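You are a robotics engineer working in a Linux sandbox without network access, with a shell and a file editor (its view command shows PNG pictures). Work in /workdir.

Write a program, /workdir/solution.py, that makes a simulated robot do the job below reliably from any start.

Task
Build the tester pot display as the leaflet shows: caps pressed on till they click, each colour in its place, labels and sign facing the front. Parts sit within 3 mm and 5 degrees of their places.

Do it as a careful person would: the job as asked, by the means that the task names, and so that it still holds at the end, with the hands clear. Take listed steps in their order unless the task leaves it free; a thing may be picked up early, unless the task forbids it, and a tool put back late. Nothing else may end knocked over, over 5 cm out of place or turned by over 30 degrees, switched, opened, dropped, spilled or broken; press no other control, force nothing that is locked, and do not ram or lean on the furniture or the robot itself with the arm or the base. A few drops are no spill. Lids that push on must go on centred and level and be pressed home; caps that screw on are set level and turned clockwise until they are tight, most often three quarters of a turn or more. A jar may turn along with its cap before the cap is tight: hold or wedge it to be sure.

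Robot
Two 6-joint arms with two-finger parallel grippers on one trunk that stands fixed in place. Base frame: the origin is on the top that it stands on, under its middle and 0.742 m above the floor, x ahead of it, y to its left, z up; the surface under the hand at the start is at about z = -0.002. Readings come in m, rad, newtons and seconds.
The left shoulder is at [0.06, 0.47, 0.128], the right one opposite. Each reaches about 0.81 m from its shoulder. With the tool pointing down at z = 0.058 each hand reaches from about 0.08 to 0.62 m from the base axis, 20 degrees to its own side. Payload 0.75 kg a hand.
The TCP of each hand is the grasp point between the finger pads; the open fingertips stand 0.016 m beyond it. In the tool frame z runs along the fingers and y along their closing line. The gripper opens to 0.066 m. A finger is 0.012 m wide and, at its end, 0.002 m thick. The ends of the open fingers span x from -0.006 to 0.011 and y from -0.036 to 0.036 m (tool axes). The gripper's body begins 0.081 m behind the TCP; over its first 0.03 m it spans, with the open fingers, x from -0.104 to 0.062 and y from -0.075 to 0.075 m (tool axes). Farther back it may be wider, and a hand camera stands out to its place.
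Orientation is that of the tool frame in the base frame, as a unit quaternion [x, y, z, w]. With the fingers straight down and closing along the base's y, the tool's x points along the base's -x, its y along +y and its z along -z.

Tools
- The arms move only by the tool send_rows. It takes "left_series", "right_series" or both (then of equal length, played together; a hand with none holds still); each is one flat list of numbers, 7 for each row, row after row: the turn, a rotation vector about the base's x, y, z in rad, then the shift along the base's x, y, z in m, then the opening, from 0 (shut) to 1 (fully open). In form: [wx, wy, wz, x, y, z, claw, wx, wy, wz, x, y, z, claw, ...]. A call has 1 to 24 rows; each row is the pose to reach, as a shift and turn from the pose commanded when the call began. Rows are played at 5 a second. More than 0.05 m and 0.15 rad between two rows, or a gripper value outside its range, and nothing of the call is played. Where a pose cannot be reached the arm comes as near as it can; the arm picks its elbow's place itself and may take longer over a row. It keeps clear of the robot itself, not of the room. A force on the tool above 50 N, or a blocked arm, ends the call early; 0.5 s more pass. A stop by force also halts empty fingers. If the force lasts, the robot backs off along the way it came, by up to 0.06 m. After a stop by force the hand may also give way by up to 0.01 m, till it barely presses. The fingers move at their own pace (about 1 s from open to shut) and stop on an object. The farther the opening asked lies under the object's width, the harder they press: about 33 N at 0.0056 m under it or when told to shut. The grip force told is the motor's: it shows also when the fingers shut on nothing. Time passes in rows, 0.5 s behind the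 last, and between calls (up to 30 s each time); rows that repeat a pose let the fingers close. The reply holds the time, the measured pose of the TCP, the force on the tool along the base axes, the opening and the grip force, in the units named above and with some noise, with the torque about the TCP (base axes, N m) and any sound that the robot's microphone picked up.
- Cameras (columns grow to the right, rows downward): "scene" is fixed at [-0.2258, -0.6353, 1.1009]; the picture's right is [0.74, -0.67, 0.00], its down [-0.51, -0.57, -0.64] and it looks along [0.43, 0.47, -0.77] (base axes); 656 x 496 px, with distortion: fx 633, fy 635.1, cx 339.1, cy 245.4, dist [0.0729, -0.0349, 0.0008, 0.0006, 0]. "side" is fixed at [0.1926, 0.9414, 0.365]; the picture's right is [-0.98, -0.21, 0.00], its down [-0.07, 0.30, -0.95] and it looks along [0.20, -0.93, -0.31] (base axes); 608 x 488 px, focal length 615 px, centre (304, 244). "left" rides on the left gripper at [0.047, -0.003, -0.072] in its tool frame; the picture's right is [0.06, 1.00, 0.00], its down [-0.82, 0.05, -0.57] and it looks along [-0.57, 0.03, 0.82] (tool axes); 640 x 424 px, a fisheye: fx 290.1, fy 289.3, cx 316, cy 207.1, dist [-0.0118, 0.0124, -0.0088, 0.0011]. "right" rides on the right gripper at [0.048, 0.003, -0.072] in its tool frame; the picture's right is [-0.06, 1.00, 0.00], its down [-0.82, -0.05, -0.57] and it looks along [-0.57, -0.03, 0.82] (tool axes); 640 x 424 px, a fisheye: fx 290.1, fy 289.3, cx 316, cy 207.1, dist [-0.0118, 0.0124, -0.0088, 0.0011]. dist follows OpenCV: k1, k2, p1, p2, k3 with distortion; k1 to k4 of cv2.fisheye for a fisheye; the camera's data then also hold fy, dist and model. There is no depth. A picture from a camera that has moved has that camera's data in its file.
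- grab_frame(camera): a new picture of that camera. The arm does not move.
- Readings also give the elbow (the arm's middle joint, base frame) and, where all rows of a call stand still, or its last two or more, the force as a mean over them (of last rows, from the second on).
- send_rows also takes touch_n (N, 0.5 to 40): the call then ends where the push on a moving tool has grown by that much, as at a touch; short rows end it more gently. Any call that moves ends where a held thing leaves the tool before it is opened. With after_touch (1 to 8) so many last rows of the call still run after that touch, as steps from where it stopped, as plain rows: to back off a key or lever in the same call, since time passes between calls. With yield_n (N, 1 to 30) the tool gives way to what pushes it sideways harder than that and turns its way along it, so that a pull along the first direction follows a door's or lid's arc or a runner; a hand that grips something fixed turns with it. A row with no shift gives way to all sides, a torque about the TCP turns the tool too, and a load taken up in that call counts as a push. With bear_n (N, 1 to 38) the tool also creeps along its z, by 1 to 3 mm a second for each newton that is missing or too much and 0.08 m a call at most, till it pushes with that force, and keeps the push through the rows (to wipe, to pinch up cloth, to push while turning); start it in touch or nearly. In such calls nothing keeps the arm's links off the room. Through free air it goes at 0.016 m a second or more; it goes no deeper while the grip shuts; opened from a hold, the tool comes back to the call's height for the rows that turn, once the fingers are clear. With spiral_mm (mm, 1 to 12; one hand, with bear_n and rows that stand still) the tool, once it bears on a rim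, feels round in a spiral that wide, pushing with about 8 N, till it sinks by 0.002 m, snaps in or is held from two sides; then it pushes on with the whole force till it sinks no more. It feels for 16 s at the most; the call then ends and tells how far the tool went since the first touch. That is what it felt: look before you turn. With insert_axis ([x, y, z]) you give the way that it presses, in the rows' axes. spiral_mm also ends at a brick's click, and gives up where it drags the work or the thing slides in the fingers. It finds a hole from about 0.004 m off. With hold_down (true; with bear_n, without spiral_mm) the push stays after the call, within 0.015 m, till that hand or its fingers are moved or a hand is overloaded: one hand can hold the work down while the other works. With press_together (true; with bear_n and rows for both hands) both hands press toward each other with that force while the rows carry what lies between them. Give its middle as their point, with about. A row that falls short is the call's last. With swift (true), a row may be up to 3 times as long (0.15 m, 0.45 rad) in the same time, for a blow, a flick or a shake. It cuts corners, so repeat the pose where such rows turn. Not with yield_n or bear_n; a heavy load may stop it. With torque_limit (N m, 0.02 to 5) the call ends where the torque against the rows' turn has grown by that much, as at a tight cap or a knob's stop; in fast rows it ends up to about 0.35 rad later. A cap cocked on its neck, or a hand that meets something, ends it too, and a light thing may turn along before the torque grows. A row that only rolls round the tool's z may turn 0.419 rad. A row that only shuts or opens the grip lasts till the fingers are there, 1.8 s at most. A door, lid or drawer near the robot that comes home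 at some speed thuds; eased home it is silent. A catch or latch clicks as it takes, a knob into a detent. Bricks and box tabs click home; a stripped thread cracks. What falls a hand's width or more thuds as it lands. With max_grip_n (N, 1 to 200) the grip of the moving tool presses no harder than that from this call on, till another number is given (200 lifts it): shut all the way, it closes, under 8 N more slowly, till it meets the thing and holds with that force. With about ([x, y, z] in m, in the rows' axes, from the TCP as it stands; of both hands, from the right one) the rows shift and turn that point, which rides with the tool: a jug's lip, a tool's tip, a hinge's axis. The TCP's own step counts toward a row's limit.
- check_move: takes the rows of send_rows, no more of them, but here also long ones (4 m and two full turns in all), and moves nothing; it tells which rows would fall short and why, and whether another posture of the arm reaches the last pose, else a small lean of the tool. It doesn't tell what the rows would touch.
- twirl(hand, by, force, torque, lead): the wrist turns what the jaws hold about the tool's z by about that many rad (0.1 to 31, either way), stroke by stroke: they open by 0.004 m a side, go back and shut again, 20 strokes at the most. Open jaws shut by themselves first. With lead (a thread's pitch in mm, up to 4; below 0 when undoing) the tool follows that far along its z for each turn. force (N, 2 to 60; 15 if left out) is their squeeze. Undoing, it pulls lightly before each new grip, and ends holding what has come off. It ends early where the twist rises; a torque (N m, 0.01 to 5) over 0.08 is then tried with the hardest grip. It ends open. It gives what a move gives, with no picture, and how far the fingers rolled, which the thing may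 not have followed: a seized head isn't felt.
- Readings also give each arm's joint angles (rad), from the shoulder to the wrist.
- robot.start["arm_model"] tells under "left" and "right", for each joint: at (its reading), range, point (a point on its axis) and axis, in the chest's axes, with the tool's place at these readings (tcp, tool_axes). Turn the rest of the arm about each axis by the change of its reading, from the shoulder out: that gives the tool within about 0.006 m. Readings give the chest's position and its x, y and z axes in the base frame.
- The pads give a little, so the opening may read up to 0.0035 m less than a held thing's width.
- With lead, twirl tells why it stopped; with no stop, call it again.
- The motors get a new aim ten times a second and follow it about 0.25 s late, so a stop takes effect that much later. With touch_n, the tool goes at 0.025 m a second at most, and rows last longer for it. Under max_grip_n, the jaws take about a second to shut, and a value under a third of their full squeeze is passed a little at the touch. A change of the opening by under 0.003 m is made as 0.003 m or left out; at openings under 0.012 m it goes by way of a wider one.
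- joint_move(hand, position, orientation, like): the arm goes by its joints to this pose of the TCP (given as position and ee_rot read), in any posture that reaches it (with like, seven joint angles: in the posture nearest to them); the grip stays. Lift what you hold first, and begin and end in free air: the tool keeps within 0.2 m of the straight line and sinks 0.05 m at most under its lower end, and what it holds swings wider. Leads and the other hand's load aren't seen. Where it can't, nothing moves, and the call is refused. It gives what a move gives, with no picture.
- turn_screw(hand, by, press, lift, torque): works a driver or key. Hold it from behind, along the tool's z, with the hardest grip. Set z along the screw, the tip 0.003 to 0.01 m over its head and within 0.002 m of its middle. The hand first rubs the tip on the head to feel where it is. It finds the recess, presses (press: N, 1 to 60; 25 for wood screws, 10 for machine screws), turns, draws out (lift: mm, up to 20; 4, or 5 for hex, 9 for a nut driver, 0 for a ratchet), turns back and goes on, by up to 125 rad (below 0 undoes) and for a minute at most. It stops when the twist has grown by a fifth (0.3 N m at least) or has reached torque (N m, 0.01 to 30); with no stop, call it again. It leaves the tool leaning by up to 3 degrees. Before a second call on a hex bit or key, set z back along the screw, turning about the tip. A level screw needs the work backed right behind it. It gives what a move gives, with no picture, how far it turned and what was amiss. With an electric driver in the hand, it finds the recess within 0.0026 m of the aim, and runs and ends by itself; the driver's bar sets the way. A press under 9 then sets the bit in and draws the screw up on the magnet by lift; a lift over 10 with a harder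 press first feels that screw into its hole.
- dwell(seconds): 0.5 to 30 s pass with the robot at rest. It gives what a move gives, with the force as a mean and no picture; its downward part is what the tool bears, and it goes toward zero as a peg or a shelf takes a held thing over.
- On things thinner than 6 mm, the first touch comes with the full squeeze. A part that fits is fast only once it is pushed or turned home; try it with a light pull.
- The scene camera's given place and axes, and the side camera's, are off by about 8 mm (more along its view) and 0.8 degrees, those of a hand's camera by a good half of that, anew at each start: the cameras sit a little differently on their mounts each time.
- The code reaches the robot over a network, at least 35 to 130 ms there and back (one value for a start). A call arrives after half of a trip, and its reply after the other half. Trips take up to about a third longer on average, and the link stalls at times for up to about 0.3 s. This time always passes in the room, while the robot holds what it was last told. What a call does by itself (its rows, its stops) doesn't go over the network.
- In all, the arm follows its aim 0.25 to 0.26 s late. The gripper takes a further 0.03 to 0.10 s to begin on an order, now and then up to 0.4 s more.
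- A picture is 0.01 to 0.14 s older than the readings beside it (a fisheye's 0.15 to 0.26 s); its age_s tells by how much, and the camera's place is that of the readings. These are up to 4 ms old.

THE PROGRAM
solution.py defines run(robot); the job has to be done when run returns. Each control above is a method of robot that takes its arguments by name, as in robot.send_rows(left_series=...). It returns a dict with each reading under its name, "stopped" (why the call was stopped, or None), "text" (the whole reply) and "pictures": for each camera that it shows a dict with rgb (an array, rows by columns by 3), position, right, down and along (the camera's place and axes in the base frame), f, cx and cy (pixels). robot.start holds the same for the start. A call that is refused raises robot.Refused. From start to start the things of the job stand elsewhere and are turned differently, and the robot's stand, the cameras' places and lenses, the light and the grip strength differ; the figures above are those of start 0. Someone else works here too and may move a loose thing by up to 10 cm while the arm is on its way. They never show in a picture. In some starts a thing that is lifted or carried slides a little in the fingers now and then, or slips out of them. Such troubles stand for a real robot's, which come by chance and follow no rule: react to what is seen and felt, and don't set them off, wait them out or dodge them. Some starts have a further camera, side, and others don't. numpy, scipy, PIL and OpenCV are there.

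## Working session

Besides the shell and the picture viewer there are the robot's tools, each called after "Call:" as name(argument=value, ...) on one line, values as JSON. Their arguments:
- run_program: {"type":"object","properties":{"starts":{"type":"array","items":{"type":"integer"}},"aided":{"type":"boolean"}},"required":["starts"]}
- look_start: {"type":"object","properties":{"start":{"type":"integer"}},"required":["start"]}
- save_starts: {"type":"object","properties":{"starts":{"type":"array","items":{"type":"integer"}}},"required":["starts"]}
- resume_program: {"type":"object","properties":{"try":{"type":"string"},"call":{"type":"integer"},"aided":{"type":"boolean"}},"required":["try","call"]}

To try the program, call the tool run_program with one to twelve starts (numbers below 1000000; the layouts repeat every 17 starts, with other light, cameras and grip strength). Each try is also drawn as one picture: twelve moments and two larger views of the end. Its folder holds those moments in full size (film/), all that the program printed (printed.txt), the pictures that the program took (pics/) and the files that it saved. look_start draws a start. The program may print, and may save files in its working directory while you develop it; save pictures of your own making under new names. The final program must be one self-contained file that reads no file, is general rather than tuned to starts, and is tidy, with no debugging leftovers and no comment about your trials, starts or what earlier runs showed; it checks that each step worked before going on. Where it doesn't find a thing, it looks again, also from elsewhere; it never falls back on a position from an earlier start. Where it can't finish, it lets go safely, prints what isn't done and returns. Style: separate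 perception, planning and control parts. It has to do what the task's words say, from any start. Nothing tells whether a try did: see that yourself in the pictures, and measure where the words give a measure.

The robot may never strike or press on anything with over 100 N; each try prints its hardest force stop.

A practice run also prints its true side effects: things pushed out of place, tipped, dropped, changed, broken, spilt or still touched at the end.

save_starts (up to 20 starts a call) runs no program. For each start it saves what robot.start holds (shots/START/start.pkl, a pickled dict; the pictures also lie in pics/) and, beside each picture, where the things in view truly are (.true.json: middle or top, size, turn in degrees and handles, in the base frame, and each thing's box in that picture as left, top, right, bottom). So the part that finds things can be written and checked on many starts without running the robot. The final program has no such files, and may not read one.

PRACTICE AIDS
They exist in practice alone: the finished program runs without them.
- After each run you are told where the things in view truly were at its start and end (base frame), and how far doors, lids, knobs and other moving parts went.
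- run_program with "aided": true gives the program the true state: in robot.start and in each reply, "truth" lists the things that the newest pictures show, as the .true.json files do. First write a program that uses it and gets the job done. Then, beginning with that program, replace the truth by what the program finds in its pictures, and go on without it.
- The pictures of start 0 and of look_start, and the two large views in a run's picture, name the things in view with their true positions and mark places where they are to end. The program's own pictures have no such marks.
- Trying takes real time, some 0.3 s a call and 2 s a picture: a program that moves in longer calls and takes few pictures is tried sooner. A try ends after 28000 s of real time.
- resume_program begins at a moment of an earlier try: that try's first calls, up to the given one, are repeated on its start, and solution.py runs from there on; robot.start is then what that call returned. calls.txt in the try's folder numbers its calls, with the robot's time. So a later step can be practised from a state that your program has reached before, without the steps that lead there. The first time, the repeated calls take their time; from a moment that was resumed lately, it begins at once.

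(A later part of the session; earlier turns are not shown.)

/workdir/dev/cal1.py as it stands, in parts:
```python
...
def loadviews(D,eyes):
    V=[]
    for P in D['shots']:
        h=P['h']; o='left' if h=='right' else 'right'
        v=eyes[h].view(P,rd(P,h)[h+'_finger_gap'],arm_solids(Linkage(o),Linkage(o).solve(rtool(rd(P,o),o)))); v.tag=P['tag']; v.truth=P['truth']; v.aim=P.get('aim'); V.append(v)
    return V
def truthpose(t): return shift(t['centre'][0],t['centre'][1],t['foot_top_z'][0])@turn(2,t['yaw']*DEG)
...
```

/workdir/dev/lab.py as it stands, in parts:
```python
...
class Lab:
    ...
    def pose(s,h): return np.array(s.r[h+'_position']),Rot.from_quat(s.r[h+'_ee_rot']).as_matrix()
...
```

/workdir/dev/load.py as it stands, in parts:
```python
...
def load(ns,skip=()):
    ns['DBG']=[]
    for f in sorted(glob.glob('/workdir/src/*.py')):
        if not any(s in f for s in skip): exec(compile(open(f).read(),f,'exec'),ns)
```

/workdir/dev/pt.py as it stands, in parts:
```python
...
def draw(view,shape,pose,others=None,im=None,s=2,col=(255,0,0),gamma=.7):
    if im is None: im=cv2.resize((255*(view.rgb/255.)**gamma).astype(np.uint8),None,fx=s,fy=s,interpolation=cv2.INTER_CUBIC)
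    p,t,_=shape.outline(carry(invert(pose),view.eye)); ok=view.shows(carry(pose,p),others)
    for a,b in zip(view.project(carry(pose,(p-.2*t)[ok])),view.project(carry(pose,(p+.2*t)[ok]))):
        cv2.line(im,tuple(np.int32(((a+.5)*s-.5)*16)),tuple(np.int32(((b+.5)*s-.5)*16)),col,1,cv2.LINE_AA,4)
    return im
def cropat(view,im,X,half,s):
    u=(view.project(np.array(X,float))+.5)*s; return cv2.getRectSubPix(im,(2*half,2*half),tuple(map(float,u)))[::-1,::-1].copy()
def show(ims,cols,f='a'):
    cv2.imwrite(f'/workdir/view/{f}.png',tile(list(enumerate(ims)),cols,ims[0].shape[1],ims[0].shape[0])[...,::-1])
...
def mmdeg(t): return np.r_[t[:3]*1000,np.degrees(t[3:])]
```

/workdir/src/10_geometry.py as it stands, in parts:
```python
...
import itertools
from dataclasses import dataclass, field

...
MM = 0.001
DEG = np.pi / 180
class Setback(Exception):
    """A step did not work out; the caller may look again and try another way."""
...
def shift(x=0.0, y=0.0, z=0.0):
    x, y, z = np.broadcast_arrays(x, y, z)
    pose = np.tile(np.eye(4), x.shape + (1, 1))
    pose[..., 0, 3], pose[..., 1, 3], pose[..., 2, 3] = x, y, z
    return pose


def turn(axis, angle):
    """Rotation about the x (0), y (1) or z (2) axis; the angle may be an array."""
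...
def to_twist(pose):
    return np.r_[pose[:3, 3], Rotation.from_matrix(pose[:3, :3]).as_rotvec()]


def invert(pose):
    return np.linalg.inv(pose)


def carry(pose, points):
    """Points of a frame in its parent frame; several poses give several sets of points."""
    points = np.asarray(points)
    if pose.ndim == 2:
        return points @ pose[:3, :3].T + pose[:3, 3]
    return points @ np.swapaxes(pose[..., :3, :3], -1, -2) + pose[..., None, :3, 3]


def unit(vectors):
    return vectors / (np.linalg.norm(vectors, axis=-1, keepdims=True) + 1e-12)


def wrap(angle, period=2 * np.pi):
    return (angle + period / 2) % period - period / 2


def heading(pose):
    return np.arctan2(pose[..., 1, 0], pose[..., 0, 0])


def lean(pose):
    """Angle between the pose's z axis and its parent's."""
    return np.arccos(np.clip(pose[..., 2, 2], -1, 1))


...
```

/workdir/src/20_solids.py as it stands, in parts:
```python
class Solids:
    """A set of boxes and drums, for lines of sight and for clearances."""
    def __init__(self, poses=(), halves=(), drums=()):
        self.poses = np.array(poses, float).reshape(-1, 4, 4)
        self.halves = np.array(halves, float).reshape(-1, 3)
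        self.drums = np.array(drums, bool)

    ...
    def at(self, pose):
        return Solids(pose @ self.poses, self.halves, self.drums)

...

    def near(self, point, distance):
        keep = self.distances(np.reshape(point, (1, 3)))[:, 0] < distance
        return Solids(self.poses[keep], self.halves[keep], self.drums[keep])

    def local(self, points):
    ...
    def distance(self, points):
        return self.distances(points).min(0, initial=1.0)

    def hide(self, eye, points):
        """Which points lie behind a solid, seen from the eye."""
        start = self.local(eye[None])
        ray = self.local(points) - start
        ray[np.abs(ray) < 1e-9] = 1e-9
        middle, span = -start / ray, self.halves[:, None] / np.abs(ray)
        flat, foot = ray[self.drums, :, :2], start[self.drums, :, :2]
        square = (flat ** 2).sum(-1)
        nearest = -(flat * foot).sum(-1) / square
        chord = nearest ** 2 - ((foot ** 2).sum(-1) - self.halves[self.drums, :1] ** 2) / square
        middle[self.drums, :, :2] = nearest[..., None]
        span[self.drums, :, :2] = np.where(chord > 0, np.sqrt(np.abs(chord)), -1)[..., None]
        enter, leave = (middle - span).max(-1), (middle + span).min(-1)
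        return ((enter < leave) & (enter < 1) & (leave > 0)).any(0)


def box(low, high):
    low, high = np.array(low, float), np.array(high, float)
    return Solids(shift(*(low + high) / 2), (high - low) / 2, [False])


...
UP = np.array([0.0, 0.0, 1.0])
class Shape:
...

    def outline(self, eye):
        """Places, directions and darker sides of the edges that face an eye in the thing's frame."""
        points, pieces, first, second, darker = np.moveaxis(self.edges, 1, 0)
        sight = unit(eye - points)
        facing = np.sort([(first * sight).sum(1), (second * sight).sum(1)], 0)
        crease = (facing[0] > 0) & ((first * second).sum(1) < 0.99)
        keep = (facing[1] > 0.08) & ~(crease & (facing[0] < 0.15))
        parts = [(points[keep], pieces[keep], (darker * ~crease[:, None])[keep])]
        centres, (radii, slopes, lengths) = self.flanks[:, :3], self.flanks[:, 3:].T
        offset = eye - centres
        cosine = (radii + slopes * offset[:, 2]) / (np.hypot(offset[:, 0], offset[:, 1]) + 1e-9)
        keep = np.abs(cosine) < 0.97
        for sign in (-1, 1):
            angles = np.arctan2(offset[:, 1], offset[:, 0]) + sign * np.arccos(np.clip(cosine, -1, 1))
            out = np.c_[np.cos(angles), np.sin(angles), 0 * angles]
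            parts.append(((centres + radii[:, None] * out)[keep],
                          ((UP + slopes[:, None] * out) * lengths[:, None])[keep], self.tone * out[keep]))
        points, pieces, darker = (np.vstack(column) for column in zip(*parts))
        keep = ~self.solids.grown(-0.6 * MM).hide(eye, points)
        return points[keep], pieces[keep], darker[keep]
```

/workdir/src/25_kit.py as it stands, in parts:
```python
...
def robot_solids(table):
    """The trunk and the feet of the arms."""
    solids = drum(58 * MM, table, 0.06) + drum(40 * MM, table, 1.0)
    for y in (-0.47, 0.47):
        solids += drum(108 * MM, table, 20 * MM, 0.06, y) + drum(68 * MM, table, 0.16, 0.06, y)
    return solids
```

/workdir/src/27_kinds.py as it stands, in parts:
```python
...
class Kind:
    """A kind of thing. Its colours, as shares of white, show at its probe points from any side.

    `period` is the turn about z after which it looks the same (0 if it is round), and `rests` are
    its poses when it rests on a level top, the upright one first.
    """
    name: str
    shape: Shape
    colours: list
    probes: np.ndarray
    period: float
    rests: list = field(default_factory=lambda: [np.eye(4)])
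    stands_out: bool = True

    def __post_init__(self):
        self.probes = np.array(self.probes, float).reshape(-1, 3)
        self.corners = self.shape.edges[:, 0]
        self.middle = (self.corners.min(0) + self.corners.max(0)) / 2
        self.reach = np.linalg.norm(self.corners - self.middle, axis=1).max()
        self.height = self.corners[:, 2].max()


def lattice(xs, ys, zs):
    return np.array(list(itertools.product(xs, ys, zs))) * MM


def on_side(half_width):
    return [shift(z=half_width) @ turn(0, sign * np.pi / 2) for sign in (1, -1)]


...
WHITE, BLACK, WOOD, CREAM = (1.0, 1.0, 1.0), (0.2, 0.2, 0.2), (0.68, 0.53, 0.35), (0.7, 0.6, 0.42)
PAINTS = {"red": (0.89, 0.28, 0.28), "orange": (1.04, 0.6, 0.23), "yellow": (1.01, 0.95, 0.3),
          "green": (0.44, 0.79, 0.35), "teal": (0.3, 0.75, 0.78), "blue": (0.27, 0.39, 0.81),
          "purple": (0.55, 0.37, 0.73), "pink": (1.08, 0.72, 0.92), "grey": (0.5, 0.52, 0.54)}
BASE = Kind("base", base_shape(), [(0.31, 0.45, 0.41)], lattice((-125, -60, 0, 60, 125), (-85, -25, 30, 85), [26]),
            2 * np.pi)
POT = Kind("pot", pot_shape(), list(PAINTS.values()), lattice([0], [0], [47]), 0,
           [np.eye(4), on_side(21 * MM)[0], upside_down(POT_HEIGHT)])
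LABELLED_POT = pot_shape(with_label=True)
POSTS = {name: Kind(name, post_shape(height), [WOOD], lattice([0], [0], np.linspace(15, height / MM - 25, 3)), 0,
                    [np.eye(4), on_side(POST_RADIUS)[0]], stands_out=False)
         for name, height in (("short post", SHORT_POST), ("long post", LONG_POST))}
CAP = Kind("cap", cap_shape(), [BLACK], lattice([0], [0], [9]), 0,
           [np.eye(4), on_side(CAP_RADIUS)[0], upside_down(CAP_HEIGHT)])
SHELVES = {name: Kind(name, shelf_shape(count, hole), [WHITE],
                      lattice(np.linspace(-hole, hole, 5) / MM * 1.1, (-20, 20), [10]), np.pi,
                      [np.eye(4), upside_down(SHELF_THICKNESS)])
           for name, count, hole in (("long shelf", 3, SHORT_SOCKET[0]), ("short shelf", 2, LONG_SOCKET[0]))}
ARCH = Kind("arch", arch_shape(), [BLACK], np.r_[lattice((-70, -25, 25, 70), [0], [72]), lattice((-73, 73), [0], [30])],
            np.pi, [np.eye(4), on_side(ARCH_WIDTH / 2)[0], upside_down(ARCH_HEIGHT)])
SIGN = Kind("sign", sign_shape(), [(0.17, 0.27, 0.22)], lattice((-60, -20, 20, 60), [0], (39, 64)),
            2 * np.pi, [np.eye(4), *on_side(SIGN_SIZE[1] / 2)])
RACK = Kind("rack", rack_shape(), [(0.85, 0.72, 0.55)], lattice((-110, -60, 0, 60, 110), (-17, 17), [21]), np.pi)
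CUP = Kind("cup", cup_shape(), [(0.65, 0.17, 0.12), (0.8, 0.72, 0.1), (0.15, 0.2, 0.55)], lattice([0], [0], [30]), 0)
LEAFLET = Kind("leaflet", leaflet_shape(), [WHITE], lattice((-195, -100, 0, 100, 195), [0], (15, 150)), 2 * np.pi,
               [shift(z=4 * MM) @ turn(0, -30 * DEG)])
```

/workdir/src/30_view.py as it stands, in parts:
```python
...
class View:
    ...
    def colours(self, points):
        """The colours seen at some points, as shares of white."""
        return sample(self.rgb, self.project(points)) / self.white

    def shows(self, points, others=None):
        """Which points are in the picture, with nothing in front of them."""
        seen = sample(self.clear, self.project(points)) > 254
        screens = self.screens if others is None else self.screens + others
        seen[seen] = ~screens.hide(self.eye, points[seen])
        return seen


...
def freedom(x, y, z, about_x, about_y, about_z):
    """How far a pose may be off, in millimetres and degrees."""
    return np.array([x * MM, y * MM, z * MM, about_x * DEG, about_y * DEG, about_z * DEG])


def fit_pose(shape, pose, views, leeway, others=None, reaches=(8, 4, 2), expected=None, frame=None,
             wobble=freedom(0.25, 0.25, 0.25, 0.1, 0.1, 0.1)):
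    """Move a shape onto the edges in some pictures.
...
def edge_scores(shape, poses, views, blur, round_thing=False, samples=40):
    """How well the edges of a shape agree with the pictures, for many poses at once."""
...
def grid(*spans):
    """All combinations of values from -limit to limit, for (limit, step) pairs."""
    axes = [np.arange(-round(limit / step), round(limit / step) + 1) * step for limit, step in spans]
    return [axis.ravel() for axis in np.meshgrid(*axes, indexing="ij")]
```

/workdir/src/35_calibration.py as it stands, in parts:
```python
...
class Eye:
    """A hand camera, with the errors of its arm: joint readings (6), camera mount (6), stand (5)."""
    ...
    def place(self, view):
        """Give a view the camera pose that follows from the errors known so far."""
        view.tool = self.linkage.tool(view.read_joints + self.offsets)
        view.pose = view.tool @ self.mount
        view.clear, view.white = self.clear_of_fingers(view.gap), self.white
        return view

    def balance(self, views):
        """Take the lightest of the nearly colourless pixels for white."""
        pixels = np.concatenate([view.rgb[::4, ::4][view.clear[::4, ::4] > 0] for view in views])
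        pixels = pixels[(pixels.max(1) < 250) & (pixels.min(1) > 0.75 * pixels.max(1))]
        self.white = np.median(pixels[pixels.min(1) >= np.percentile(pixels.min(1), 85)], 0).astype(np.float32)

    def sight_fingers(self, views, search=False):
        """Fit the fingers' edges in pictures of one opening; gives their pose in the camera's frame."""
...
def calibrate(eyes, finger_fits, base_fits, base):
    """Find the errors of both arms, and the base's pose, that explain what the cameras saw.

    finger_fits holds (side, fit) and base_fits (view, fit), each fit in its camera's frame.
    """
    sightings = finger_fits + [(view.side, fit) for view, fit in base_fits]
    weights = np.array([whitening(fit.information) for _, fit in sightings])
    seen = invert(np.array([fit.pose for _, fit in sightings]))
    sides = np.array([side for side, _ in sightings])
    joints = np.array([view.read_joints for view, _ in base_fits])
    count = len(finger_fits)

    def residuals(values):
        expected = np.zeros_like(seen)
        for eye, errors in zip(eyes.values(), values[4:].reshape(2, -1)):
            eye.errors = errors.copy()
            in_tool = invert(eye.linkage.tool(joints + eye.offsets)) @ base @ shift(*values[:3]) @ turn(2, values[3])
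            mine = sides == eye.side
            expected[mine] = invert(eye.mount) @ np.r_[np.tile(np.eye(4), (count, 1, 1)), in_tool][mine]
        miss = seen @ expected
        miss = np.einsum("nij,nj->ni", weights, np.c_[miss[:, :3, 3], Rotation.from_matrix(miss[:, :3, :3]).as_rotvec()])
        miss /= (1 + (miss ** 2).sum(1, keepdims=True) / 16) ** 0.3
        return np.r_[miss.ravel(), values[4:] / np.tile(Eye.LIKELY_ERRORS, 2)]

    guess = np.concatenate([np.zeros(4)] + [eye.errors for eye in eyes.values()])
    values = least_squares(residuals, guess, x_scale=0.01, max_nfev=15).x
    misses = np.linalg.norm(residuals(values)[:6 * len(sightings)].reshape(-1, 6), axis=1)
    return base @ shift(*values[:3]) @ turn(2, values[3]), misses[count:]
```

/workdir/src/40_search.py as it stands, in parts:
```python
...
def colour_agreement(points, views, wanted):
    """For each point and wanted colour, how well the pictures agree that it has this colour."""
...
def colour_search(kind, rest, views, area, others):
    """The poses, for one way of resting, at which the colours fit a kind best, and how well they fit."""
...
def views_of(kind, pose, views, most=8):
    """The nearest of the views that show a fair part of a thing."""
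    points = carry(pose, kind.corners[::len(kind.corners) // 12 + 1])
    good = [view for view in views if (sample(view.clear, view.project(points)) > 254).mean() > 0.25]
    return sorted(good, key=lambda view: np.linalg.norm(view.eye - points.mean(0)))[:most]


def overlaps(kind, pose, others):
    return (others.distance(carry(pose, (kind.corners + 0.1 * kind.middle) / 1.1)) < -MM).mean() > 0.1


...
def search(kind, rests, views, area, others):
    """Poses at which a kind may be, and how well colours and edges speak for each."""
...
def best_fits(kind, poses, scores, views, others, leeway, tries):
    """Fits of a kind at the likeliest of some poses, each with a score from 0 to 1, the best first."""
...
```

```bash
cd /workdir && git init -q 2>/dev/null; printf 'runs\ndata\nview\nshots\npics\nstart0\n*.pkl\n__pycache__\n' > .gitignore; git mv -k src/35_calibration.py src/42_calibration.py 2>/dev/null; [ -f src/35_calibration.py ] && mv src/35_calibration.py src/42_calibration.py
cat >> src/42_calibration.py <<'E'


def glimpse_base(views):
    """The base's rough pose, from pictures whose cameras are not calibrated yet; None if it is not seen."""
    poses, scores = colour_search(BASE, np.eye(4), views, WORKSPACE, Solids())
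    return poses[scores.argmax()] if scores.max(initial=0) > 0.2 else None


def sight_base(base, view, wide):
    """Fit the base in one picture. A wide search tries it both ways round."""
    if wide:
        x, y, yaw = grid((33 * MM, 3 * MM), (33 * MM, 3 * MM), (8 * DEG, 2 * DEG))
        trials = base @ shift(x, y) @ turn(2, yaw)
        base = trials[edge_scores(BASE.shape, trials, [view], 2.5, samples=80).argmax()]
        fits = [fit_pose(BASE.shape, base @ turn(2, half), [view], freedom(20, 20, 10, 3, 3, 3), reaches=(10, 6, 3, 2))
                for half in (0, np.pi)]
        return max(fits, key=lambda fit: fit.support)
    return fit_pose(BASE.shape, base, [view], freedom(10, 10, 6, 2, 2, 2), reaches=(6, 3, 2))


def calibrate_on_base(eyes, views, base):
    """Calibrate both arms on their own fingers and on the base; gives the base's pose."""
    finger_fits = []
    for side, eye in eyes.items():
        for opened in (True, False):
            group = [view for view in views if view.side == side and (view.gap > 50 * MM) == opened]
            finger_fits.append((side, eye.sight_fingers(group[::len(group) // 6 + 1])))
    for stage in range(3):
        fits = []
        for view in views:
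            eyes[view.side].place(view)
            outline = carry(base, BASE.shape.outline(carry(invert(base), view.eye))[0])
            if view.shows(outline).sum() >= 120 and np.linalg.norm(view.eye - base[:3, 3]) < 0.42:
                fits.append((view, sight_base(base, view, wide=stage == 0)))
        fits = [(view, fit) for view, fit in fits if fit.support > 0.45]
        if sum(fit.support * np.cos(heading(fit.pose) - heading(base)) for _, fit in fits) < 0:
            base = base @ turn(2, np.pi)
        fits = [(view, replace(fit, pose=invert(view.pose) @ fit.pose)) for view, fit in fits
                if np.cos(heading(fit.pose) - heading(base)) > 0]
        if min(sum(view.side == side for view, _ in fits) for side in eyes) < 3:
            raise Setback("the base is not seen well enough to calibrate on it")
        base = calibrate(eyes, finger_fits, fits, base)
    for view in views:
        eyes[view.side].place(view)
    return base
E
python - <<'E'
s=open('/workdir/src/42_calibration.py').read()
s=s.replace("""    misses = np.linalg.norm(residuals(values)[:6 * len(sightings)].reshape(-1, 6), axis=1)
    return base @ shift(*values[:3]) @ turn(2, values[3]), misses[count:]
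""","""    residuals(values)
    return base @ shift(*values[:3]) @ turn(2, values[3])
""")
open('/workdir/src/42_calibration.py','w').write(s)
s=open('/workdir/src/10_geometry.py').read()
s=s.replace("from dataclasses import dataclass, field","from dataclasses import dataclass, field, replace")
open('/workdir/src/10_geometry.py','w').write(s)
s=open('/workdir/src/20_solids.py').read()
s=s.replace("""    def near(self, point, distance):
        keep = self.distances(np.reshape(point, (1, 3)))[:, 0] < distance
        return Solids(self.poses[keep], self.halves[keep], self.drums[keep])
""","""    def __getitem__(self, chosen):
        return Solids(self.poses[chosen], self.halves[chosen], self.drums[chosen])
""")
s=s.replace("""    def hide(self, eye, points):
        \"\"\"Which points lie behind a solid, seen from the eye.\"\"\"
""","""    def clearances(self, clouds, radii, most=30 * MM):
        \"\"\"How far each cloud of balls keeps from the solids, up to some distance.\"\"\"
        centres = clouds.mean(1)
        extents = (np.linalg.norm(clouds - centres[:, None], axis=2) + radii).max(1)
        close, result = self.distances(centres) < extents + most, np.full(len(clouds), most)
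        for index in np.flatnonzero(close.any(1)):
            rows = close[index]
            distances = self[index].distances(clouds[rows].reshape(-1, 3)).reshape(rows.sum(), -1)
            result[rows] = np.minimum(result[rows], (distances - radii).min(1))
        return result

    def hide(self, eye, points):
        \"\"\"Which points lie behind a solid, seen from the eye.\"\"\"
""")
s=s.replace("self.drums = np.array(drums, bool)","self.drums = np.array(drums, bool).reshape(-1)")
s=s.replace("""    def outline(self, eye):""","""    def add_shape(self, other, pose):
        \"\"\"Take in another shape, which stands upright at a pose in this one's frame.\"\"\"
        edges = other.edges @ pose[:3, :3].T
        edges[:, 0] += pose[:3, 3]
        self.edges = np.r_[self.edges, edges]
        self.flanks = np.r_[self.flanks, np.c_[carry(pose, other.flanks[:, :3]), other.flanks[:, 3:]]]
        self.solids += other.solids.at(pose)

    def outline(self, eye):""")
open('/workdir/src/20_solids.py','w').write(s)
s=open('/workdir/src/27_kinds.py').read()
s=s.replace("""    stands_out: bool = True
""","""    stands_out: bool = True
    sure: float = 0.55
""").replace("stands_out=False)","stands_out=False, sure=0.39)").replace("*on_side(SIGN_SIZE[1] / 2)])","*on_side(SIGN_SIZE[1] / 2)], sure=0.37)").replace("lattice([0], [0], [30]), 0)","lattice([0], [0], [30]), 0,\n           sure=0.35)").replace("(-17, 17), [21]), np.pi)","(-17, 17), [21]), np.pi,\n            sure=0.45)")
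open('/workdir/src/27_kinds.py','w').write(s)
E
cat > src/45_scene.py <<'E'


# ======================================================================================
# Perception: what is where
# ======================================================================================

@dataclass(eq=False)
class Thing:
    kind: Kind
    pose: np.ndarray
    name: str
    faced: bool = False
    held: bool = False
    seat: np.ndarray = None

    @property
    def shape(self):
        return LABELLED_POT if self.faced else self.kind.shape

    @property
    def solids(self):
        return self.kind.shape.solids.at(self.pose)

    @property
    def middle(self):
        return carry(self.pose, self.kind.middle)

    @property
    def upright(self):
        return lean(self.pose) < 6 * DEG


def read_label(pot, views, others):
    """The turn about its axis that takes a pot's front to the middle of its label, if that shows clearly."""
    angles = np.arange(120) * 3 * DEG
    out = np.c_[np.sin(angles), -np.cos(angles), 0 * angles]
    label, weight = np.zeros(len(angles)), np.zeros(len(angles))
    tint = unit(np.add(CREAM, 0.1)) - unit(np.add(PAINTS[pot.name], 0.1))
    for view in views:
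        lid = carry(pot.pose, 21.8 * MM * out + 44 * MM * UP)
        facing = (unit(view.eye - lid) * (out @ pot.pose[:3, :3].T)).sum(1)
        trust = np.clip(facing - 0.25, 0, 0.4) * view.shows(lid, others) / np.linalg.norm(view.eye - pot.middle)
        paint = unit(view.colours(lid) + 0.1)
        for height in (13 * MM, 19 * MM, 27 * MM, 32 * MM):
            ring = carry(pot.pose, POT_RADIUS * out + height * UP)
            share = (unit(view.colours(ring) + 0.1) - paint) @ tint / (tint @ tint)
            seen = trust * view.shows(ring, others)
            label, weight = label + seen * np.clip(4 * share - 1.8, -1, 1), weight + seen
    window = np.where(np.abs(wrap(angles[:, None] - angles)) < LABEL_ANGLE, 1, -1)
    scores = window @ (label / (weight + 0.5))
    best = scores.argmax()
    rival = scores[np.abs(wrap(angles - angles[best])) > 14 * DEG].max()
    DBG.append((pot.name, scores[best], scores[best] - rival))
    return angles[best] if scores[best] - rival > 3 else None


class Scene:
    """The things on the table, as far as the pictures have shown them."""

    STOCK = {POT: 9, SHELVES["long shelf"]: 1, SHELVES["short shelf"]: 1, ARCH: 1, SIGN: 1, CAP: 2,
             POSTS["long post"]: 2, POSTS["short post"]: 2}
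    RAISED = {ARCH: 8 * MM, SIGN: 5 * MM, POSTS["long post"]: 5 * MM}
    STANDS = {ARCH: box([-0.105, -0.025, -8 * MM], [0.105, 0.025, 0]),
              SIGN: box([-0.087, -0.02, -5 * MM], [0.087, 0.02, 0]) + box([-0.087, -0.01, 0], [0.087, 0.01, 13 * MM])}
    STANDING, LYING = freedom(10, 10, 1.5, 0.5, 0.5, 10), freedom(10, 10, 8, 12, 12, 10)
    CELL = 20 * MM

    def __init__(self):
        self.table = 0.0
        self.base = None
        self.things = []
        self.fixtures = robot_solids(self.table)
        self.clutter = Solids()
        self.bare_spots = np.zeros((0, 2))

    def of(self, kind):
        return [thing for thing in self.things if thing.kind is kind]

    def solids(self, *without):
        return sum((thing.solids for thing in self.things if not thing.held and thing not in without), self.fixtures)

    def missing(self):
        return [kind for kind, count in self.STOCK.items() if len(self.of(kind)) < count]

    # ---- the first look round

    def set_base(self, pose):
        self.table, self.base = pose[2, 3], Thing(BASE, pose, "base", seat=np.eye(4))
        self.things.append(self.base)

    def take_stock(self, views, any_way=False):
        """Find what is still missing: as it is laid out or, failing that, lying any way."""
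        if not self.of(LEAFLET):
            self.fence_in(self.find(LEAFLET, 1, views))
        self.find(CUP, 3, views)
        for kind in self.missing():
            if kind is POSTS["long post"] and not self.of(RACK):
                self.find_rack(views)
            for thing in self.find(kind, self.STOCK[kind], views, any_way):
                if kind in self.STANDS and thing.pose[2, 3] > self.table + 2.5 * MM and thing.upright:
                    self.fixtures += self.STANDS[kind].at(thing.pose)
        self.name_pots(views)

    def fence_in(self, leaflets):
        """The wall behind the leaflet, and the leaflets of the next work places, which stand in line with it."""
        for leaflet in leaflets:
            ground = shift(*leaflet.pose[:3, 3]) @ turn(2, heading(leaflet.pose))
            self.fixtures += box([-1.5, 0.185, -0.02], [1.5, 0.5, 1]).at(ground)
            for side in (-1, 1):
                self.fixtures += LEAFLET.shape.solids.at(leaflet.pose @ shift(0.74 * side))

    def rests(self, kind, any_way):
        if not any_way:
            return [shift(z=self.table + self.RAISED.get(kind, 0)) @ kind.rests[0]]
        return [shift(z=self.table + level) @ rest for rest in kind.rests for level in (0, 12 * MM)]

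    def find(self, kind, count, views, any_way=False):
        """Add things of a kind until the scene has that many of them."""
        found, wanted = [], count - len(self.of(kind))
        if wanted > 0:
            poses, scores = search(kind, self.rests(kind, any_way), views, WORKSPACE, self.solids())
            leeway = self.LYING if any_way else self.STANDING
            for score, fit in best_fits(kind, poses, scores, views, self.solids(), leeway, wanted + 4):
                if score > kind.sure and len(found) < wanted and not overlaps(kind, fit.pose, self.solids()):
                    found.append(Thing(kind, fit.pose, kind.name))
                    self.things.append(found[-1])
        return found

    def find_rack(self, views):
        """The rack lies round the foot of a long post; the posts then stand in its holes."""
        post, others = POSTS["long post"], self.solids()
        poses, scores = search(post, self.rests(post, False), views, WORKSPACE, others)
        feet = [fit.pose[:2, 3] for _, fit in best_fits(post, poses, scores, views, others, self.STANDING, 5)]
        ways = np.concatenate([turn(2, np.arange(120) * 3 * DEG) @ shift(x) for x in RACK_HOLES[2:]])
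        poses = np.array([shift(*foot, self.table) @ ways for foot in feet]).reshape(-1, 4, 4)
        fits = best_fits(RACK, poses, edge_scores(RACK.shape, poses, views, 2.5), views, others, self.STANDING, 3)
        if fits and fits[0][0] > RACK.sure:
            self.things.append(Thing(RACK, fits[0][1].pose, RACK.name))
            poses = fits[0][1].pose @ shift(RACK_HOLES, 0, self.RAISED[post])
            fits = best_fits(post, poses, np.ones(len(poses)), views, self.solids(), self.STANDING, len(poses))
            self.things += [Thing(post, fit.pose, post.name) for score, fit in fits[:2] if score > 0.85 * post.sure]

    def name_pots(self, views):
        pots = self.of(POT)
        lids = np.array([carry(pot.pose, [0, 0, 48 * MM]) for pot in pots]).reshape(-1, 3)
        agreement = colour_agreement(lids, views, list(PAINTS.values()))
        for row, column in zip(*linear_sum_assignment(-np.log(agreement + 1e-3))):
            pots[row].name = list(PAINTS)[column]
            self.face(pots[row], views_of(POT, pots[row].pose, views, most=12))

    def map_table(self, views):
        """Note where the table is bare, and where things that are no part of the job lie on it."""
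        spots, size = WORKSPACE.spots(self.CELL / 2)
        points = np.c_[spots, np.full(len(spots), self.table)]
        wood = np.median(np.concatenate([view.colours(points[view.shows(points)]) for view in views[::3]]), 0)
        agreement = colour_agreement(points, views, [wood]).reshape(size)
        unexplained = self.solids().distance(points + 10 * MM * UP).reshape(size) > 22 * MM
        covered = cv2.morphologyEx(np.uint8((agreement < 0.22) & unexplained), cv2.MORPH_OPEN, np.ones((2, 2)))
        spots, half = spots.reshape(*size, 2), self.CELL / 4
        for row, column in zip(*np.nonzero(np.diff(covered[::2], axis=1, prepend=0) == 1)):
            first, length = spots[2 * row, column], np.argmin(np.r_[covered[2 * row, column:], 0])
            self.clutter += box([*(first - [2 * half, half]), self.table],
                                [*(first + [2 * half, (2 * length - 1) * half]), self.table + 30 * MM])
        self.bare_spots = spots[::2, ::2][cv2.erode(np.float32(agreement), np.ones((5, 5)))[::2, ::2] > 0.45]

    # ---- keeping track

    def face(self, pot, views):
        """Turn a pot's frame to its label, if the pictures show where that is."""
        others = self.solids(pot)
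        angle = read_label(pot, views, others)
        if angle is not None:
            fit = fit_pose(LABELLED_POT, pot.pose @ turn(2, angle), views, freedom(1, 1, 1, 0.5, 0.5, 4), others, (4, 2))
            pot.pose, pot.faced = fit.pose, True
        return angle is not None
E
cd dev; export OMP_NUM_THREADS=1; cat > det2.py <<'E'
from cal1 import *
def stock(s):
    D=pickle.load(open(f'/workdir/data/survey{s}.pkl','rb')); eyes={h:Eye(D['start'],h) for h in('left','right')}
    V=loadviews(D,eyes); t0=time.time()
    for h,e in eyes.items():
        sv=[v for v in V if v.side==h and v.tag=='survey']; e.balance(sv); e.sight_fingers(sv[:5],True)
    for v in V: eyes[v.side].place(v)
    B0=glimpse_base([v for v in V if v.tag=='survey']); B=calibrate_on_base(eyes,V,B0); t1=time.time()
    T=truthpose([t for t in D['start']['truth'] if t['name']=='display base'][0])
    S=Scene(); S.set_base(B); S.take_stock(V); miss=[k.name for k in S.missing()]; t2=time.time()
    if miss: S.take_stock(V,True)
    t3=time.time(); S.map_table(V)
    out=[]
    for t in S.things:
        c=[u for u in D['start']['truth'] if t.name in u['name'] and (t.name!='sign' or 'header' in u['name'])]
        if not c or t.name=='base': continue
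        P=[B@invert(T)@truthpose(u) for u in c]; d=[np.linalg.norm(carry(B@invert(T),u['centre'])-t.middle) for u in c]; P=P[np.argmin(d)]
        if min(d)>.005: out.append('%s off %.0f'%(t.name,min(d)*1000))
        if t.kind is POT: out.append('%.0f'%np.degrees(wrap(heading(t.pose)-heading(P))) if t.faced else '?')
    print(s,'glimpse %.0f %.0f'%(np.linalg.norm((B0-T)[:2,3])*1000,np.degrees(wrap(heading(B0)-heading(T),np.pi))),'base %.0f %.1f'%(np.linalg.norm((B-T)[:2,3])*1000,np.degrees(wrap(heading(B)-heading(T)))),'t %.0f %.0f %.0f %.0f'%(t1-t0,t2-t1,t3-t2,time.time()-t3),miss,[k.name for k in S.missing()],' '.join(out),'unfaced',[t.name for t in S.of(POT) if not t.faced],len(S.clutter.drums),len(S.bare_spots),flush=True)
    pickle.dump(dict(things=[(t.kind.name,t.pose,t.name,t.faced) for t in S.things],table=S.table,fix=S.fixtures.__dict__,clutter=S.clutter.__dict__,bare=S.bare_spots,err={h:e.errors for h,e in eyes.items()}),open(f'/workdir/data/scene{s}.pkl','wb'))
    return D,eyes,V,S
if __name__=='__main__':
    for s in map(int,sys.argv[1:]): stock(s)
E
(python det2.py 0 1 2 3 4 5 6 7 8 > /tmp/a.txt 2>&1 &  python det2.py 9 10 11 12 13 14 15 16 > /tmp/b.txt 2>&1; wait); cat /tmp/a.txt /tmp/b.txt
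```

```text
0 glimpse 9 -1 base 2 0.0 t 3 18 13 0 ['long post'] ['long post'] -1 -0 -0 1 2 1 1 long post off 220 unfaced [] 50 981
1 glimpse 9 1 base 6 0.1 t 3 20 24 0 ['long post', 'short post'] ['short post'] 0 -0 0 0 1 -0 -1 long post off 316 long post off 764 unfaced [] 52 815
2 glimpse 8 -3 base 6 0.2 t 3 19 11 0 ['long post'] ['long post'] -2 -1 0 -0 -1 -1 -0 long post off 1081 unfaced [] 40 827
3 glimpse 13 -3 base 3 -0.7 t 3 19 13 0 ['long post'] ['long post'] 2 0 1 1 1 1 1 long post off 137 unfaced [] 50 894
4 glimpse 0 -2 base 4 -0.4 t 3 18 25 0 ['long post', 'short post'] ['short post'] 1 0 0 0 1 0 1 long post off 512 long post off 490 unfaced [] 48 910
Traceback (most recent call last):
  File "/workdir/dev/det2.py", line 24, in <module>
    for s in map(int,sys.argv[1:]): stock(s)
                                    ~~~~~^^^
  File "/workdir/dev/det2.py", line 8, in stock
    B0=glimpse_base([v for v in V if v.tag=='survey']); B=calibrate_on_base(eyes,V,B0); t1=time.time()
                                                          ~~~~~~~~~~~~~~~~~^^^^^^^^^^^
  File "/workdir/src/42_calibration.py", line 161, in calibrate_on_base
    raise Setback("the base is not seen well enough to calibrate on it")
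pt.Setback: the base is not seen well enough to calibrate on it
9 glimpse 9 -1 base 2 -0.5 t 3 18 21 0 ['long post', 'short post'] ['long post', 'short post'] 0 0 1 1 0 1 1 long post off 135 unfaced [] 56 778
10 glimpse 24 1 base 8 0.1 t 3 19 14 0 ['long post'] ['long post'] -1 -0 -0 -0 0 1 0 long post off 97 unfaced [] 56 933
Traceback (most recent call last):
  File "/workdir/dev/det2.py", line 24, in <module>
    for s in map(int,sys.argv[1:]): stock(s)
                                    ~~~~~^^^
  File "/workdir/dev/det2.py", line 8, in stock
    B0=glimpse_base([v for v in V if v.tag=='survey']); B=calibrate_on_base(eyes,V,B0); t1=time.time()
                                                          ~~~~~~~~~~~~~~~~~^^^^^^^^^^^
  File "/workdir/src/42_calibration.py", line 161, in calibrate_on_base
    raise Setback("the base is not seen well enough to calibrate on it")
pt.Setback: the base is not seen well enough to calibrate on it
```

```bash
cd /workdir && python - <<'E'
s=open('/workdir/src/27_kinds.py').read()
s=s.replace("""        self.corners = self.shape.edges[:, 0]
""","""        self.corners = self.shape.skin(8 * MM)
""")
open('/workdir/src/27_kinds.py','w').write(s)
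s=open('/workdir/src/20_solids.py').read()
s=s.replace("""    def outline(self, eye):""","""    def skin(self, spacing):
        \"\"\"Points on the edges and the round sides, about one in each cube of that size.\"\"\"
        ring = np.array([[1, 0, 0], [0, 1, 0], [-1, 0, 0], [0, -1, 0]])
        points = np.r_[self.edges[:, 0], (self.flanks[:, None, :3] + self.flanks[:, None, 3:4] * ring).reshape(-1, 3)]
        return points[np.unique(np.floor(points / spacing + 0.01), axis=0, return_index=True)[1]]

    def outline(self, eye):""")
open('/workdir/src/20_solids.py','w').write(s)
s=open('/workdir/src/27_kinds.py').read()
s=s.replace("""        self.middle = (self.corners.min(0) + self.corners.max(0)) / 2
        self.reach = np.linalg.norm(self.corners - self.middle, axis=1).max()
        self.height = self.corners[:, 2].max()
""","""        self.height = self.shape.edges[:, 0, 2].max()
        self.middle = self.height / 2 * UP
        self.reach = np.linalg.norm(self.skin - self.middle, axis=1).max()
""").replace("self.corners","self.skin")
open('/workdir/src/27_kinds.py','w').write(s)
s=open('/workdir/src/40_search.py').read()
s=s.replace("kind.corners","kind.skin").replace("(kind.skin + 0.1 * kind.middle) / 1.1)) < -MM).mean() > 0.1","(kind.skin + 0.1 * kind.middle) / 1.1)) < -MM).mean() > 0.2")
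open('/workdir/src/40_search.py','w').write(s)
E
cd dev; export OMP_NUM_THREADS=1; cat > t8.py <<'E'
from cal1 import *
print({k.name:len(k.skin) for k in Scene.STOCK})
for s in (5,11,0):
    D=pickle.load(open(f'/workdir/data/survey{s}.pkl','rb')); eyes={h:Eye(D['start'],h) for h in('left','right')}
    V=loadviews(D,eyes); t0=time.time()
    for h,e in eyes.items():
        sv=[v for v in V if v.side==h and v.tag=='survey']; e.balance(sv); e.sight_fingers(sv[:5],True)
    for v in V: eyes[v.side].place(v)
    B0=glimpse_base([v for v in V if v.tag=='survey']); T=truthpose([t for t in D['start']['truth'] if t['name']=='display base'][0])
    print(s,mmdeg(to_twist(invert(T)@B0)))
    for v in V:
        o=carry(B0,BASE.shape.outline(carry(invert(B0),v.eye))[0]); n=v.shows(o).sum()
        if n>=120 and np.linalg.norm(v.eye-B0[:3,3])<.42: f=sight_base(B0,v,True); print(v.side[0],n,'%.2f'%f.support,'%.0f'%np.degrees(wrap(heading(f.pose)-heading(T))),end='; ')
    print()
E
python t8.py
```

```text
{'pot': 60, 'long shelf': 220, 'short shelf': 168, 'arch': 212, 'sign': 154, 'cap': 24, 'long post': 82, 'short post': 54}
5 [-17.96  25.01   9.    -0.    -0.   -94.84]
l 153 0.18 -91; l 194 0.25 -98; l 241 0.30 87; l 258 0.33 88; l 195 0.24 87; l 224 0.20 -97; l 253 0.28 85; l 255 0.22 -87; l 186 0.23 89; l 253 0.36 84; l 131 0.24 83; l 130 0.24 82; r 196 0.26 -91; r 289 0.30 89; r 287 0.32 85; r 204 0.24 86; r 260 0.19 91; r 215 0.33 -91; r 248 0.36 -90; r 259 0.40 86; r 169 0.41 -94; r 132 0.32 -90; r 132 0.33 -91; 
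11 [  18.26    8.87    9.     -0.     -0.   -173.16]
l 253 0.41 -176; l 244 0.27 -173; l 130 0.60 -176; l 219 0.30 2; l 258 0.45 -175; l 264 0.34 1; l 303 0.43 -178; l 145 0.92 4; r 302 0.55 3; r 330 0.63 5; r 218 0.54 6; r 209 0.90 3; r 303 0.93 3; r 205 0.93 4; r 256 0.94 4; r 220 0.46 -177; r 282 0.92 4; r 293 0.43 8; r 156 0.93 4; r 183 0.92 4; r 275 0.47 6; r 274 0.52 3; 
0 [ 9.16 -1.98  2.    0.    0.   -1.18]
l 271 0.84 -1; l 274 0.86 -0; l 173 0.86 -1; l 239 0.89 -1; l 199 0.89 -1; l 202 0.93 -1; l 203 0.93 -1; l 235 0.89 -1; l 226 0.93 -1; l 232 0.92 -0; l 253 0.89 -0; l 326 0.89 -0; l 178 0.90 -1; l 244 0.90 -1; r 180 0.88 2; r 356 0.85 1; r 279 0.82 1; r 256 0.87 1; r 254 0.45 3; r 216 0.91 1; r 344 0.51 3; r 229 0.87 1; r 159 0.91 1; r 142 0.88 2; r 142 0.88 2; 
```

```bash
cd /workdir && python - <<'E'
s=open('/workdir/src/42_calibration.py').read()
a=s.index("    poses, scores = colour_search(BASE"); b=s.index("def sight_base")
s=s[:a]+'''    spots, size = WORKSPACE.spots(5 * MM)
    agreement = colour_agreement(np.c_[spots, np.full(len(spots), 20 * MM)], views, BASE.colours).reshape(size)
    agreement = cv2.blur(agreement, (5, 5))
    patches = cv2.connectedComponents(np.uint8(agreement > 0.55 * agreement.max()))[1].ravel()
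    patch = spots[patches == np.bincount(patches[patches > 0], minlength=1).argmax()]
    if not 0.5 < len(patch) * (5 * MM) ** 2 / (BASE_SIZE[0] * BASE_SIZE[1]) < 2:
        return None
    along = np.linalg.eigh(np.cov(patch.T))[1][:, 1]
    return shift(*patch.mean(0), -4 * MM) @ turn(2, np.arctan2(along[1], along[0]))


'''+s[b:]
s=s.replace("""        x, y, yaw = grid((33 * MM, 3 * MM), (33 * MM, 3 * MM), (8 * DEG, 2 * DEG))
        trials = base @ shift(x, y) @ turn(2, yaw)
        base = trials[edge_scores(BASE.shape, trials, [view], 2.5, samples=80).argmax()]
""","""        x, y, yaw = grid((48 * MM, 4 * MM), (48 * MM, 4 * MM), (12 * DEG, 2 * DEG))
        trials = base @ shift(x, y) @ turn(2, yaw)
        hues = colour_agreement(carry(trials, BASE.probes).reshape(-1, 3), [view], BASE.colours).reshape(len(x), -1)
        base = trials[(edge_scores(BASE.shape, trials, [view], 4, samples=80) * hues.mean(1)).argmax()]
""")
s=s.replace("wide=stage == 0","wide=stage < 2").replace("for stage in range(3):","for stage in range(4):").replace("fit.support > 0.45]","fit.support > 0.55]").replace("for side in eyes) < 3:","for side in eyes) < 1 + stage:")
open('/workdir/src/42_calibration.py','w').write(s)
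E
cd dev; export OMP_NUM_THREADS=1; (python det2.py 0 1 2 3 4 5 6 7 8 > /tmp/a.txt 2>&1 &  python det2.py 9 10 11 12 13 14 15 16 > /tmp/b.txt 2>&1; wait); cat /tmp/a.txt /tmp/b.txt
```

```text
0 glimpse 10 -0 base 2 0.0 t 7 17 0 0 [] [] -1 -0 -0 1 3 1 1 unfaced [] 50 981
1 glimpse 13 -1 base 6 0.1 t 6 18 0 0 [] [] 0 -0 0 0 -0 1 -1 unfaced [] 52 815
2 glimpse 13 -1 base 6 0.2 t 7 18 0 0 [] [] -1 -1 0 0 -1 -1 -0 unfaced [] 45 827
3 glimpse 4 -4 base 3 -0.7 t 7 17 0 0 [] [] 0 2 1 1 1 1 1 unfaced [] 50 893
4 glimpse 5 0 base 4 -0.4 t 6 17 15 0 ['short post'] ['short post'] 1 0 0 0 1 0 1 unfaced [] 48 910
5 glimpse 13 6 base 2 0.5 t 7 18 0 0 [] [] 0 -0 -0 -1 0 1 -0 unfaced [] 53 889
6 glimpse 8 2 base 2 -0.1 t 7 18 5 0 ['cap'] [] 2 0 -1 1 0 0 1 unfaced [] 43 862
7 glimpse 7 17 base 7 0.5 t 5 17 0 0 [] [] -1 1 1 1 -0 0 0 unfaced [] 51 845
8 glimpse 4 1 base 1 -0.2 t 7 18 0 0 [] [] -1 1 1 1 0 1 0 unfaced [] 54 775
9 glimpse 2 -6 base 2 -0.5 t 6 17 11 0 ['short post'] [] 0 0 1 1 0 1 1 short post off 118 unfaced [] 55 778
10 glimpse 20 4 base 8 0.1 t 7 18 0 0 [] [] -1 -0 -0 -0 0 1 0 unfaced [] 56 933
11 glimpse 8 -7 base 10 0.1 t 7 17 0 0 [] [] 1 -0 1 -0 0 -1 1 unfaced [] 51 947
12 glimpse 8 2 base 4 0.1 t 7 18 14 0 ['short post'] [] -1 1 0 2 0 -1 1 short post off 331 unfaced [] 47 871
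13 glimpse 14 -2 base 6 0.5 t 7 17 0 0 [] [] 0 -0 3 1 1 -1 1 unfaced [] 47 700
14 glimpse 4 0 base 2 -0.1 t 7 18 0 0 [] [] -0 1 1 1 0 1 0 unfaced [] 39 852
15 glimpse 15 -3 base 6 -0.3 t 7 17 0 0 [] [] -0 1 1 2 -0 1 0 unfaced [] 47 841
16 glimpse 10 5 base 2 -0.7 t 7 17 13 0 ['short post'] [] 0 2 1 1 1 -1 1 short post off 922 unfaced [] 41 789
```

```bash
cd /workdir && python - <<'E'
s=open('/workdir/src/42_calibration.py').read()
s=s.replace("""    along = np.linalg.eigh(np.cov(patch.T))[1][:, 1]
    return shift(*patch.mean(0), -4 * MM) @ turn(2, np.arctan2(along[1], along[0]))
""","""    _, (length, width), angle = cv2.minAreaRect(np.float32(patch / MM))
    return shift(*patch.mean(0), -4 * MM) @ turn(2, (angle + 90 * (length < width)) * DEG)
""")
open('/workdir/src/42_calibration.py','w').write(s)
E
cd dev; export OMP_NUM_THREADS=1; cat >> cal1.py <<'E'
def allkinds(): return {k.name:k for k in [BASE,POT,CAP,ARCH,SIGN,RACK,CUP,LEAFLET,*POSTS.values(),*SHELVES.values()]}
def getscene(s):
    c=pickle.load(open(f'/workdir/data/scene{s}.pkl','rb')); S=Scene(); K=allkinds(); S.table=c['table']
    S.things=[Thing(K[k],p,n,f) for k,p,n,f in c['things']]; S.base=S.things[0]; S.base.seat=np.eye(4)
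    S.fixtures=Solids(**c['fix']); S.clutter=Solids(**c['clutter']); S.bare_spots=c['bare']; return S,c['err']
def full(s):
    S,err=getscene(s); D=pickle.load(open(f'/workdir/data/survey{s}.pkl','rb')); eyes={h:Eye(D['start'],h) for h in('left','right')}
    for h in eyes: eyes[h].errors=err[h]
    V=loadviews(D,eyes)
    for h,e in eyes.items(): e.balance([v for v in V if v.side==h and v.tag=='survey'])
    for v in V: eyes[v.side].place(v)
    return D,eyes,V,S,truthpose([t for t in D['start']['truth'] if t['name']=='display base'][0])
E
cat > t9.py <<'E'
from cal1 import *
ims=[]
for s,nm in((6,'cap'),(12,'short post'),(9,'short post'),(16,'short post'),(4,'short post')):
    D,eyes,V,S,T=full(s); G=S.base.pose@invert(T)
    t=[t for t in S.things if t.name==nm][-1]; print(s,t.pose[:3,3],np.degrees(lean(t.pose)))
    for v in views_of(t.kind,t.pose,V,2): ims.append(cropat(v,draw(v,t.shape,t.pose,s=2,gamma=1),t.middle,130,2))
    for u in D['start']['truth']:
        if u['name']==nm and min(np.linalg.norm(carry(G,u['centre'])-t.middle) for t in S.things)>.01:
            X=carry(G,u['centre']); VV=views_of(t.kind,shift(*X-[0,0,.03]),V,30); print('  missed',X,[round(np.linalg.norm(v.eye-X),2) for v in VV])
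            for v in VV[:4]: ims.append(cropat(v,cv2.resize(v.rgb,None,fx=2,fy=2),X,130,2))
    while len(ims)%6: ims.append(ims[0]*0)
show(ims,6)
E
python t9.py
```

```text
6 [ 0.46 -0.28 -0.01] 1.5919048818671206
12 [ 0.58 -0.37  0.01] 88.77933901440166
  missed [ 0.26 -0.37  0.02] [np.float64(0.27), np.float64(0.27), np.float64(0.27), np.float64(0.27), np.float64(0.34), np.float64(0.35), np.float64(0.38), np.float64(0.4), np.float64(0.41), np.float64(0.45), np.float64(0.55), np.float64(0.58), np.float64(0.8), np.float64(0.8), np.float64(0.84)]
9 [ 0.53 -0.38  0.01] 93.77601384135798
  missed [ 0.63 -0.35  0.03] [np.float64(0.33), np.float64(0.34), np.float64(0.38), np.float64(0.44), np.float64(0.44), np.float64(0.46), np.float64(0.47), np.float64(0.51), np.float64(0.62), np.float64(0.79), np.float64(0.8)]
16 [0.27 0.62 0.03] 98.93897050433564
  missed [ 0.61 -0.25  0.04] [np.float64(0.31), np.float64(0.33), np.float64(0.35), np.float64(0.39), np.float64(0.41), np.float64(0.46), np.float64(0.47), np.float64(0.47), np.float64(0.48), np.float64(0.48), np.float64(0.5), np.float64(0.64), np.float64(0.64), np.float64(0.68)]
4 [ 0.12 -0.31 -0.  ] 0.2055090640637451
  missed [ 0.56 -0.56  0.04] [np.float64(0.41), np.float64(0.43), np.float64(0.49), np.float64(0.49), np.float64(0.63), np.float64(0.65), np.float64(0.74), np.float64(0.76), np.float64(0.79), np.float64(0.86), np.float64(0.86), np.float64(0.96), np.float64(1.05)]
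```

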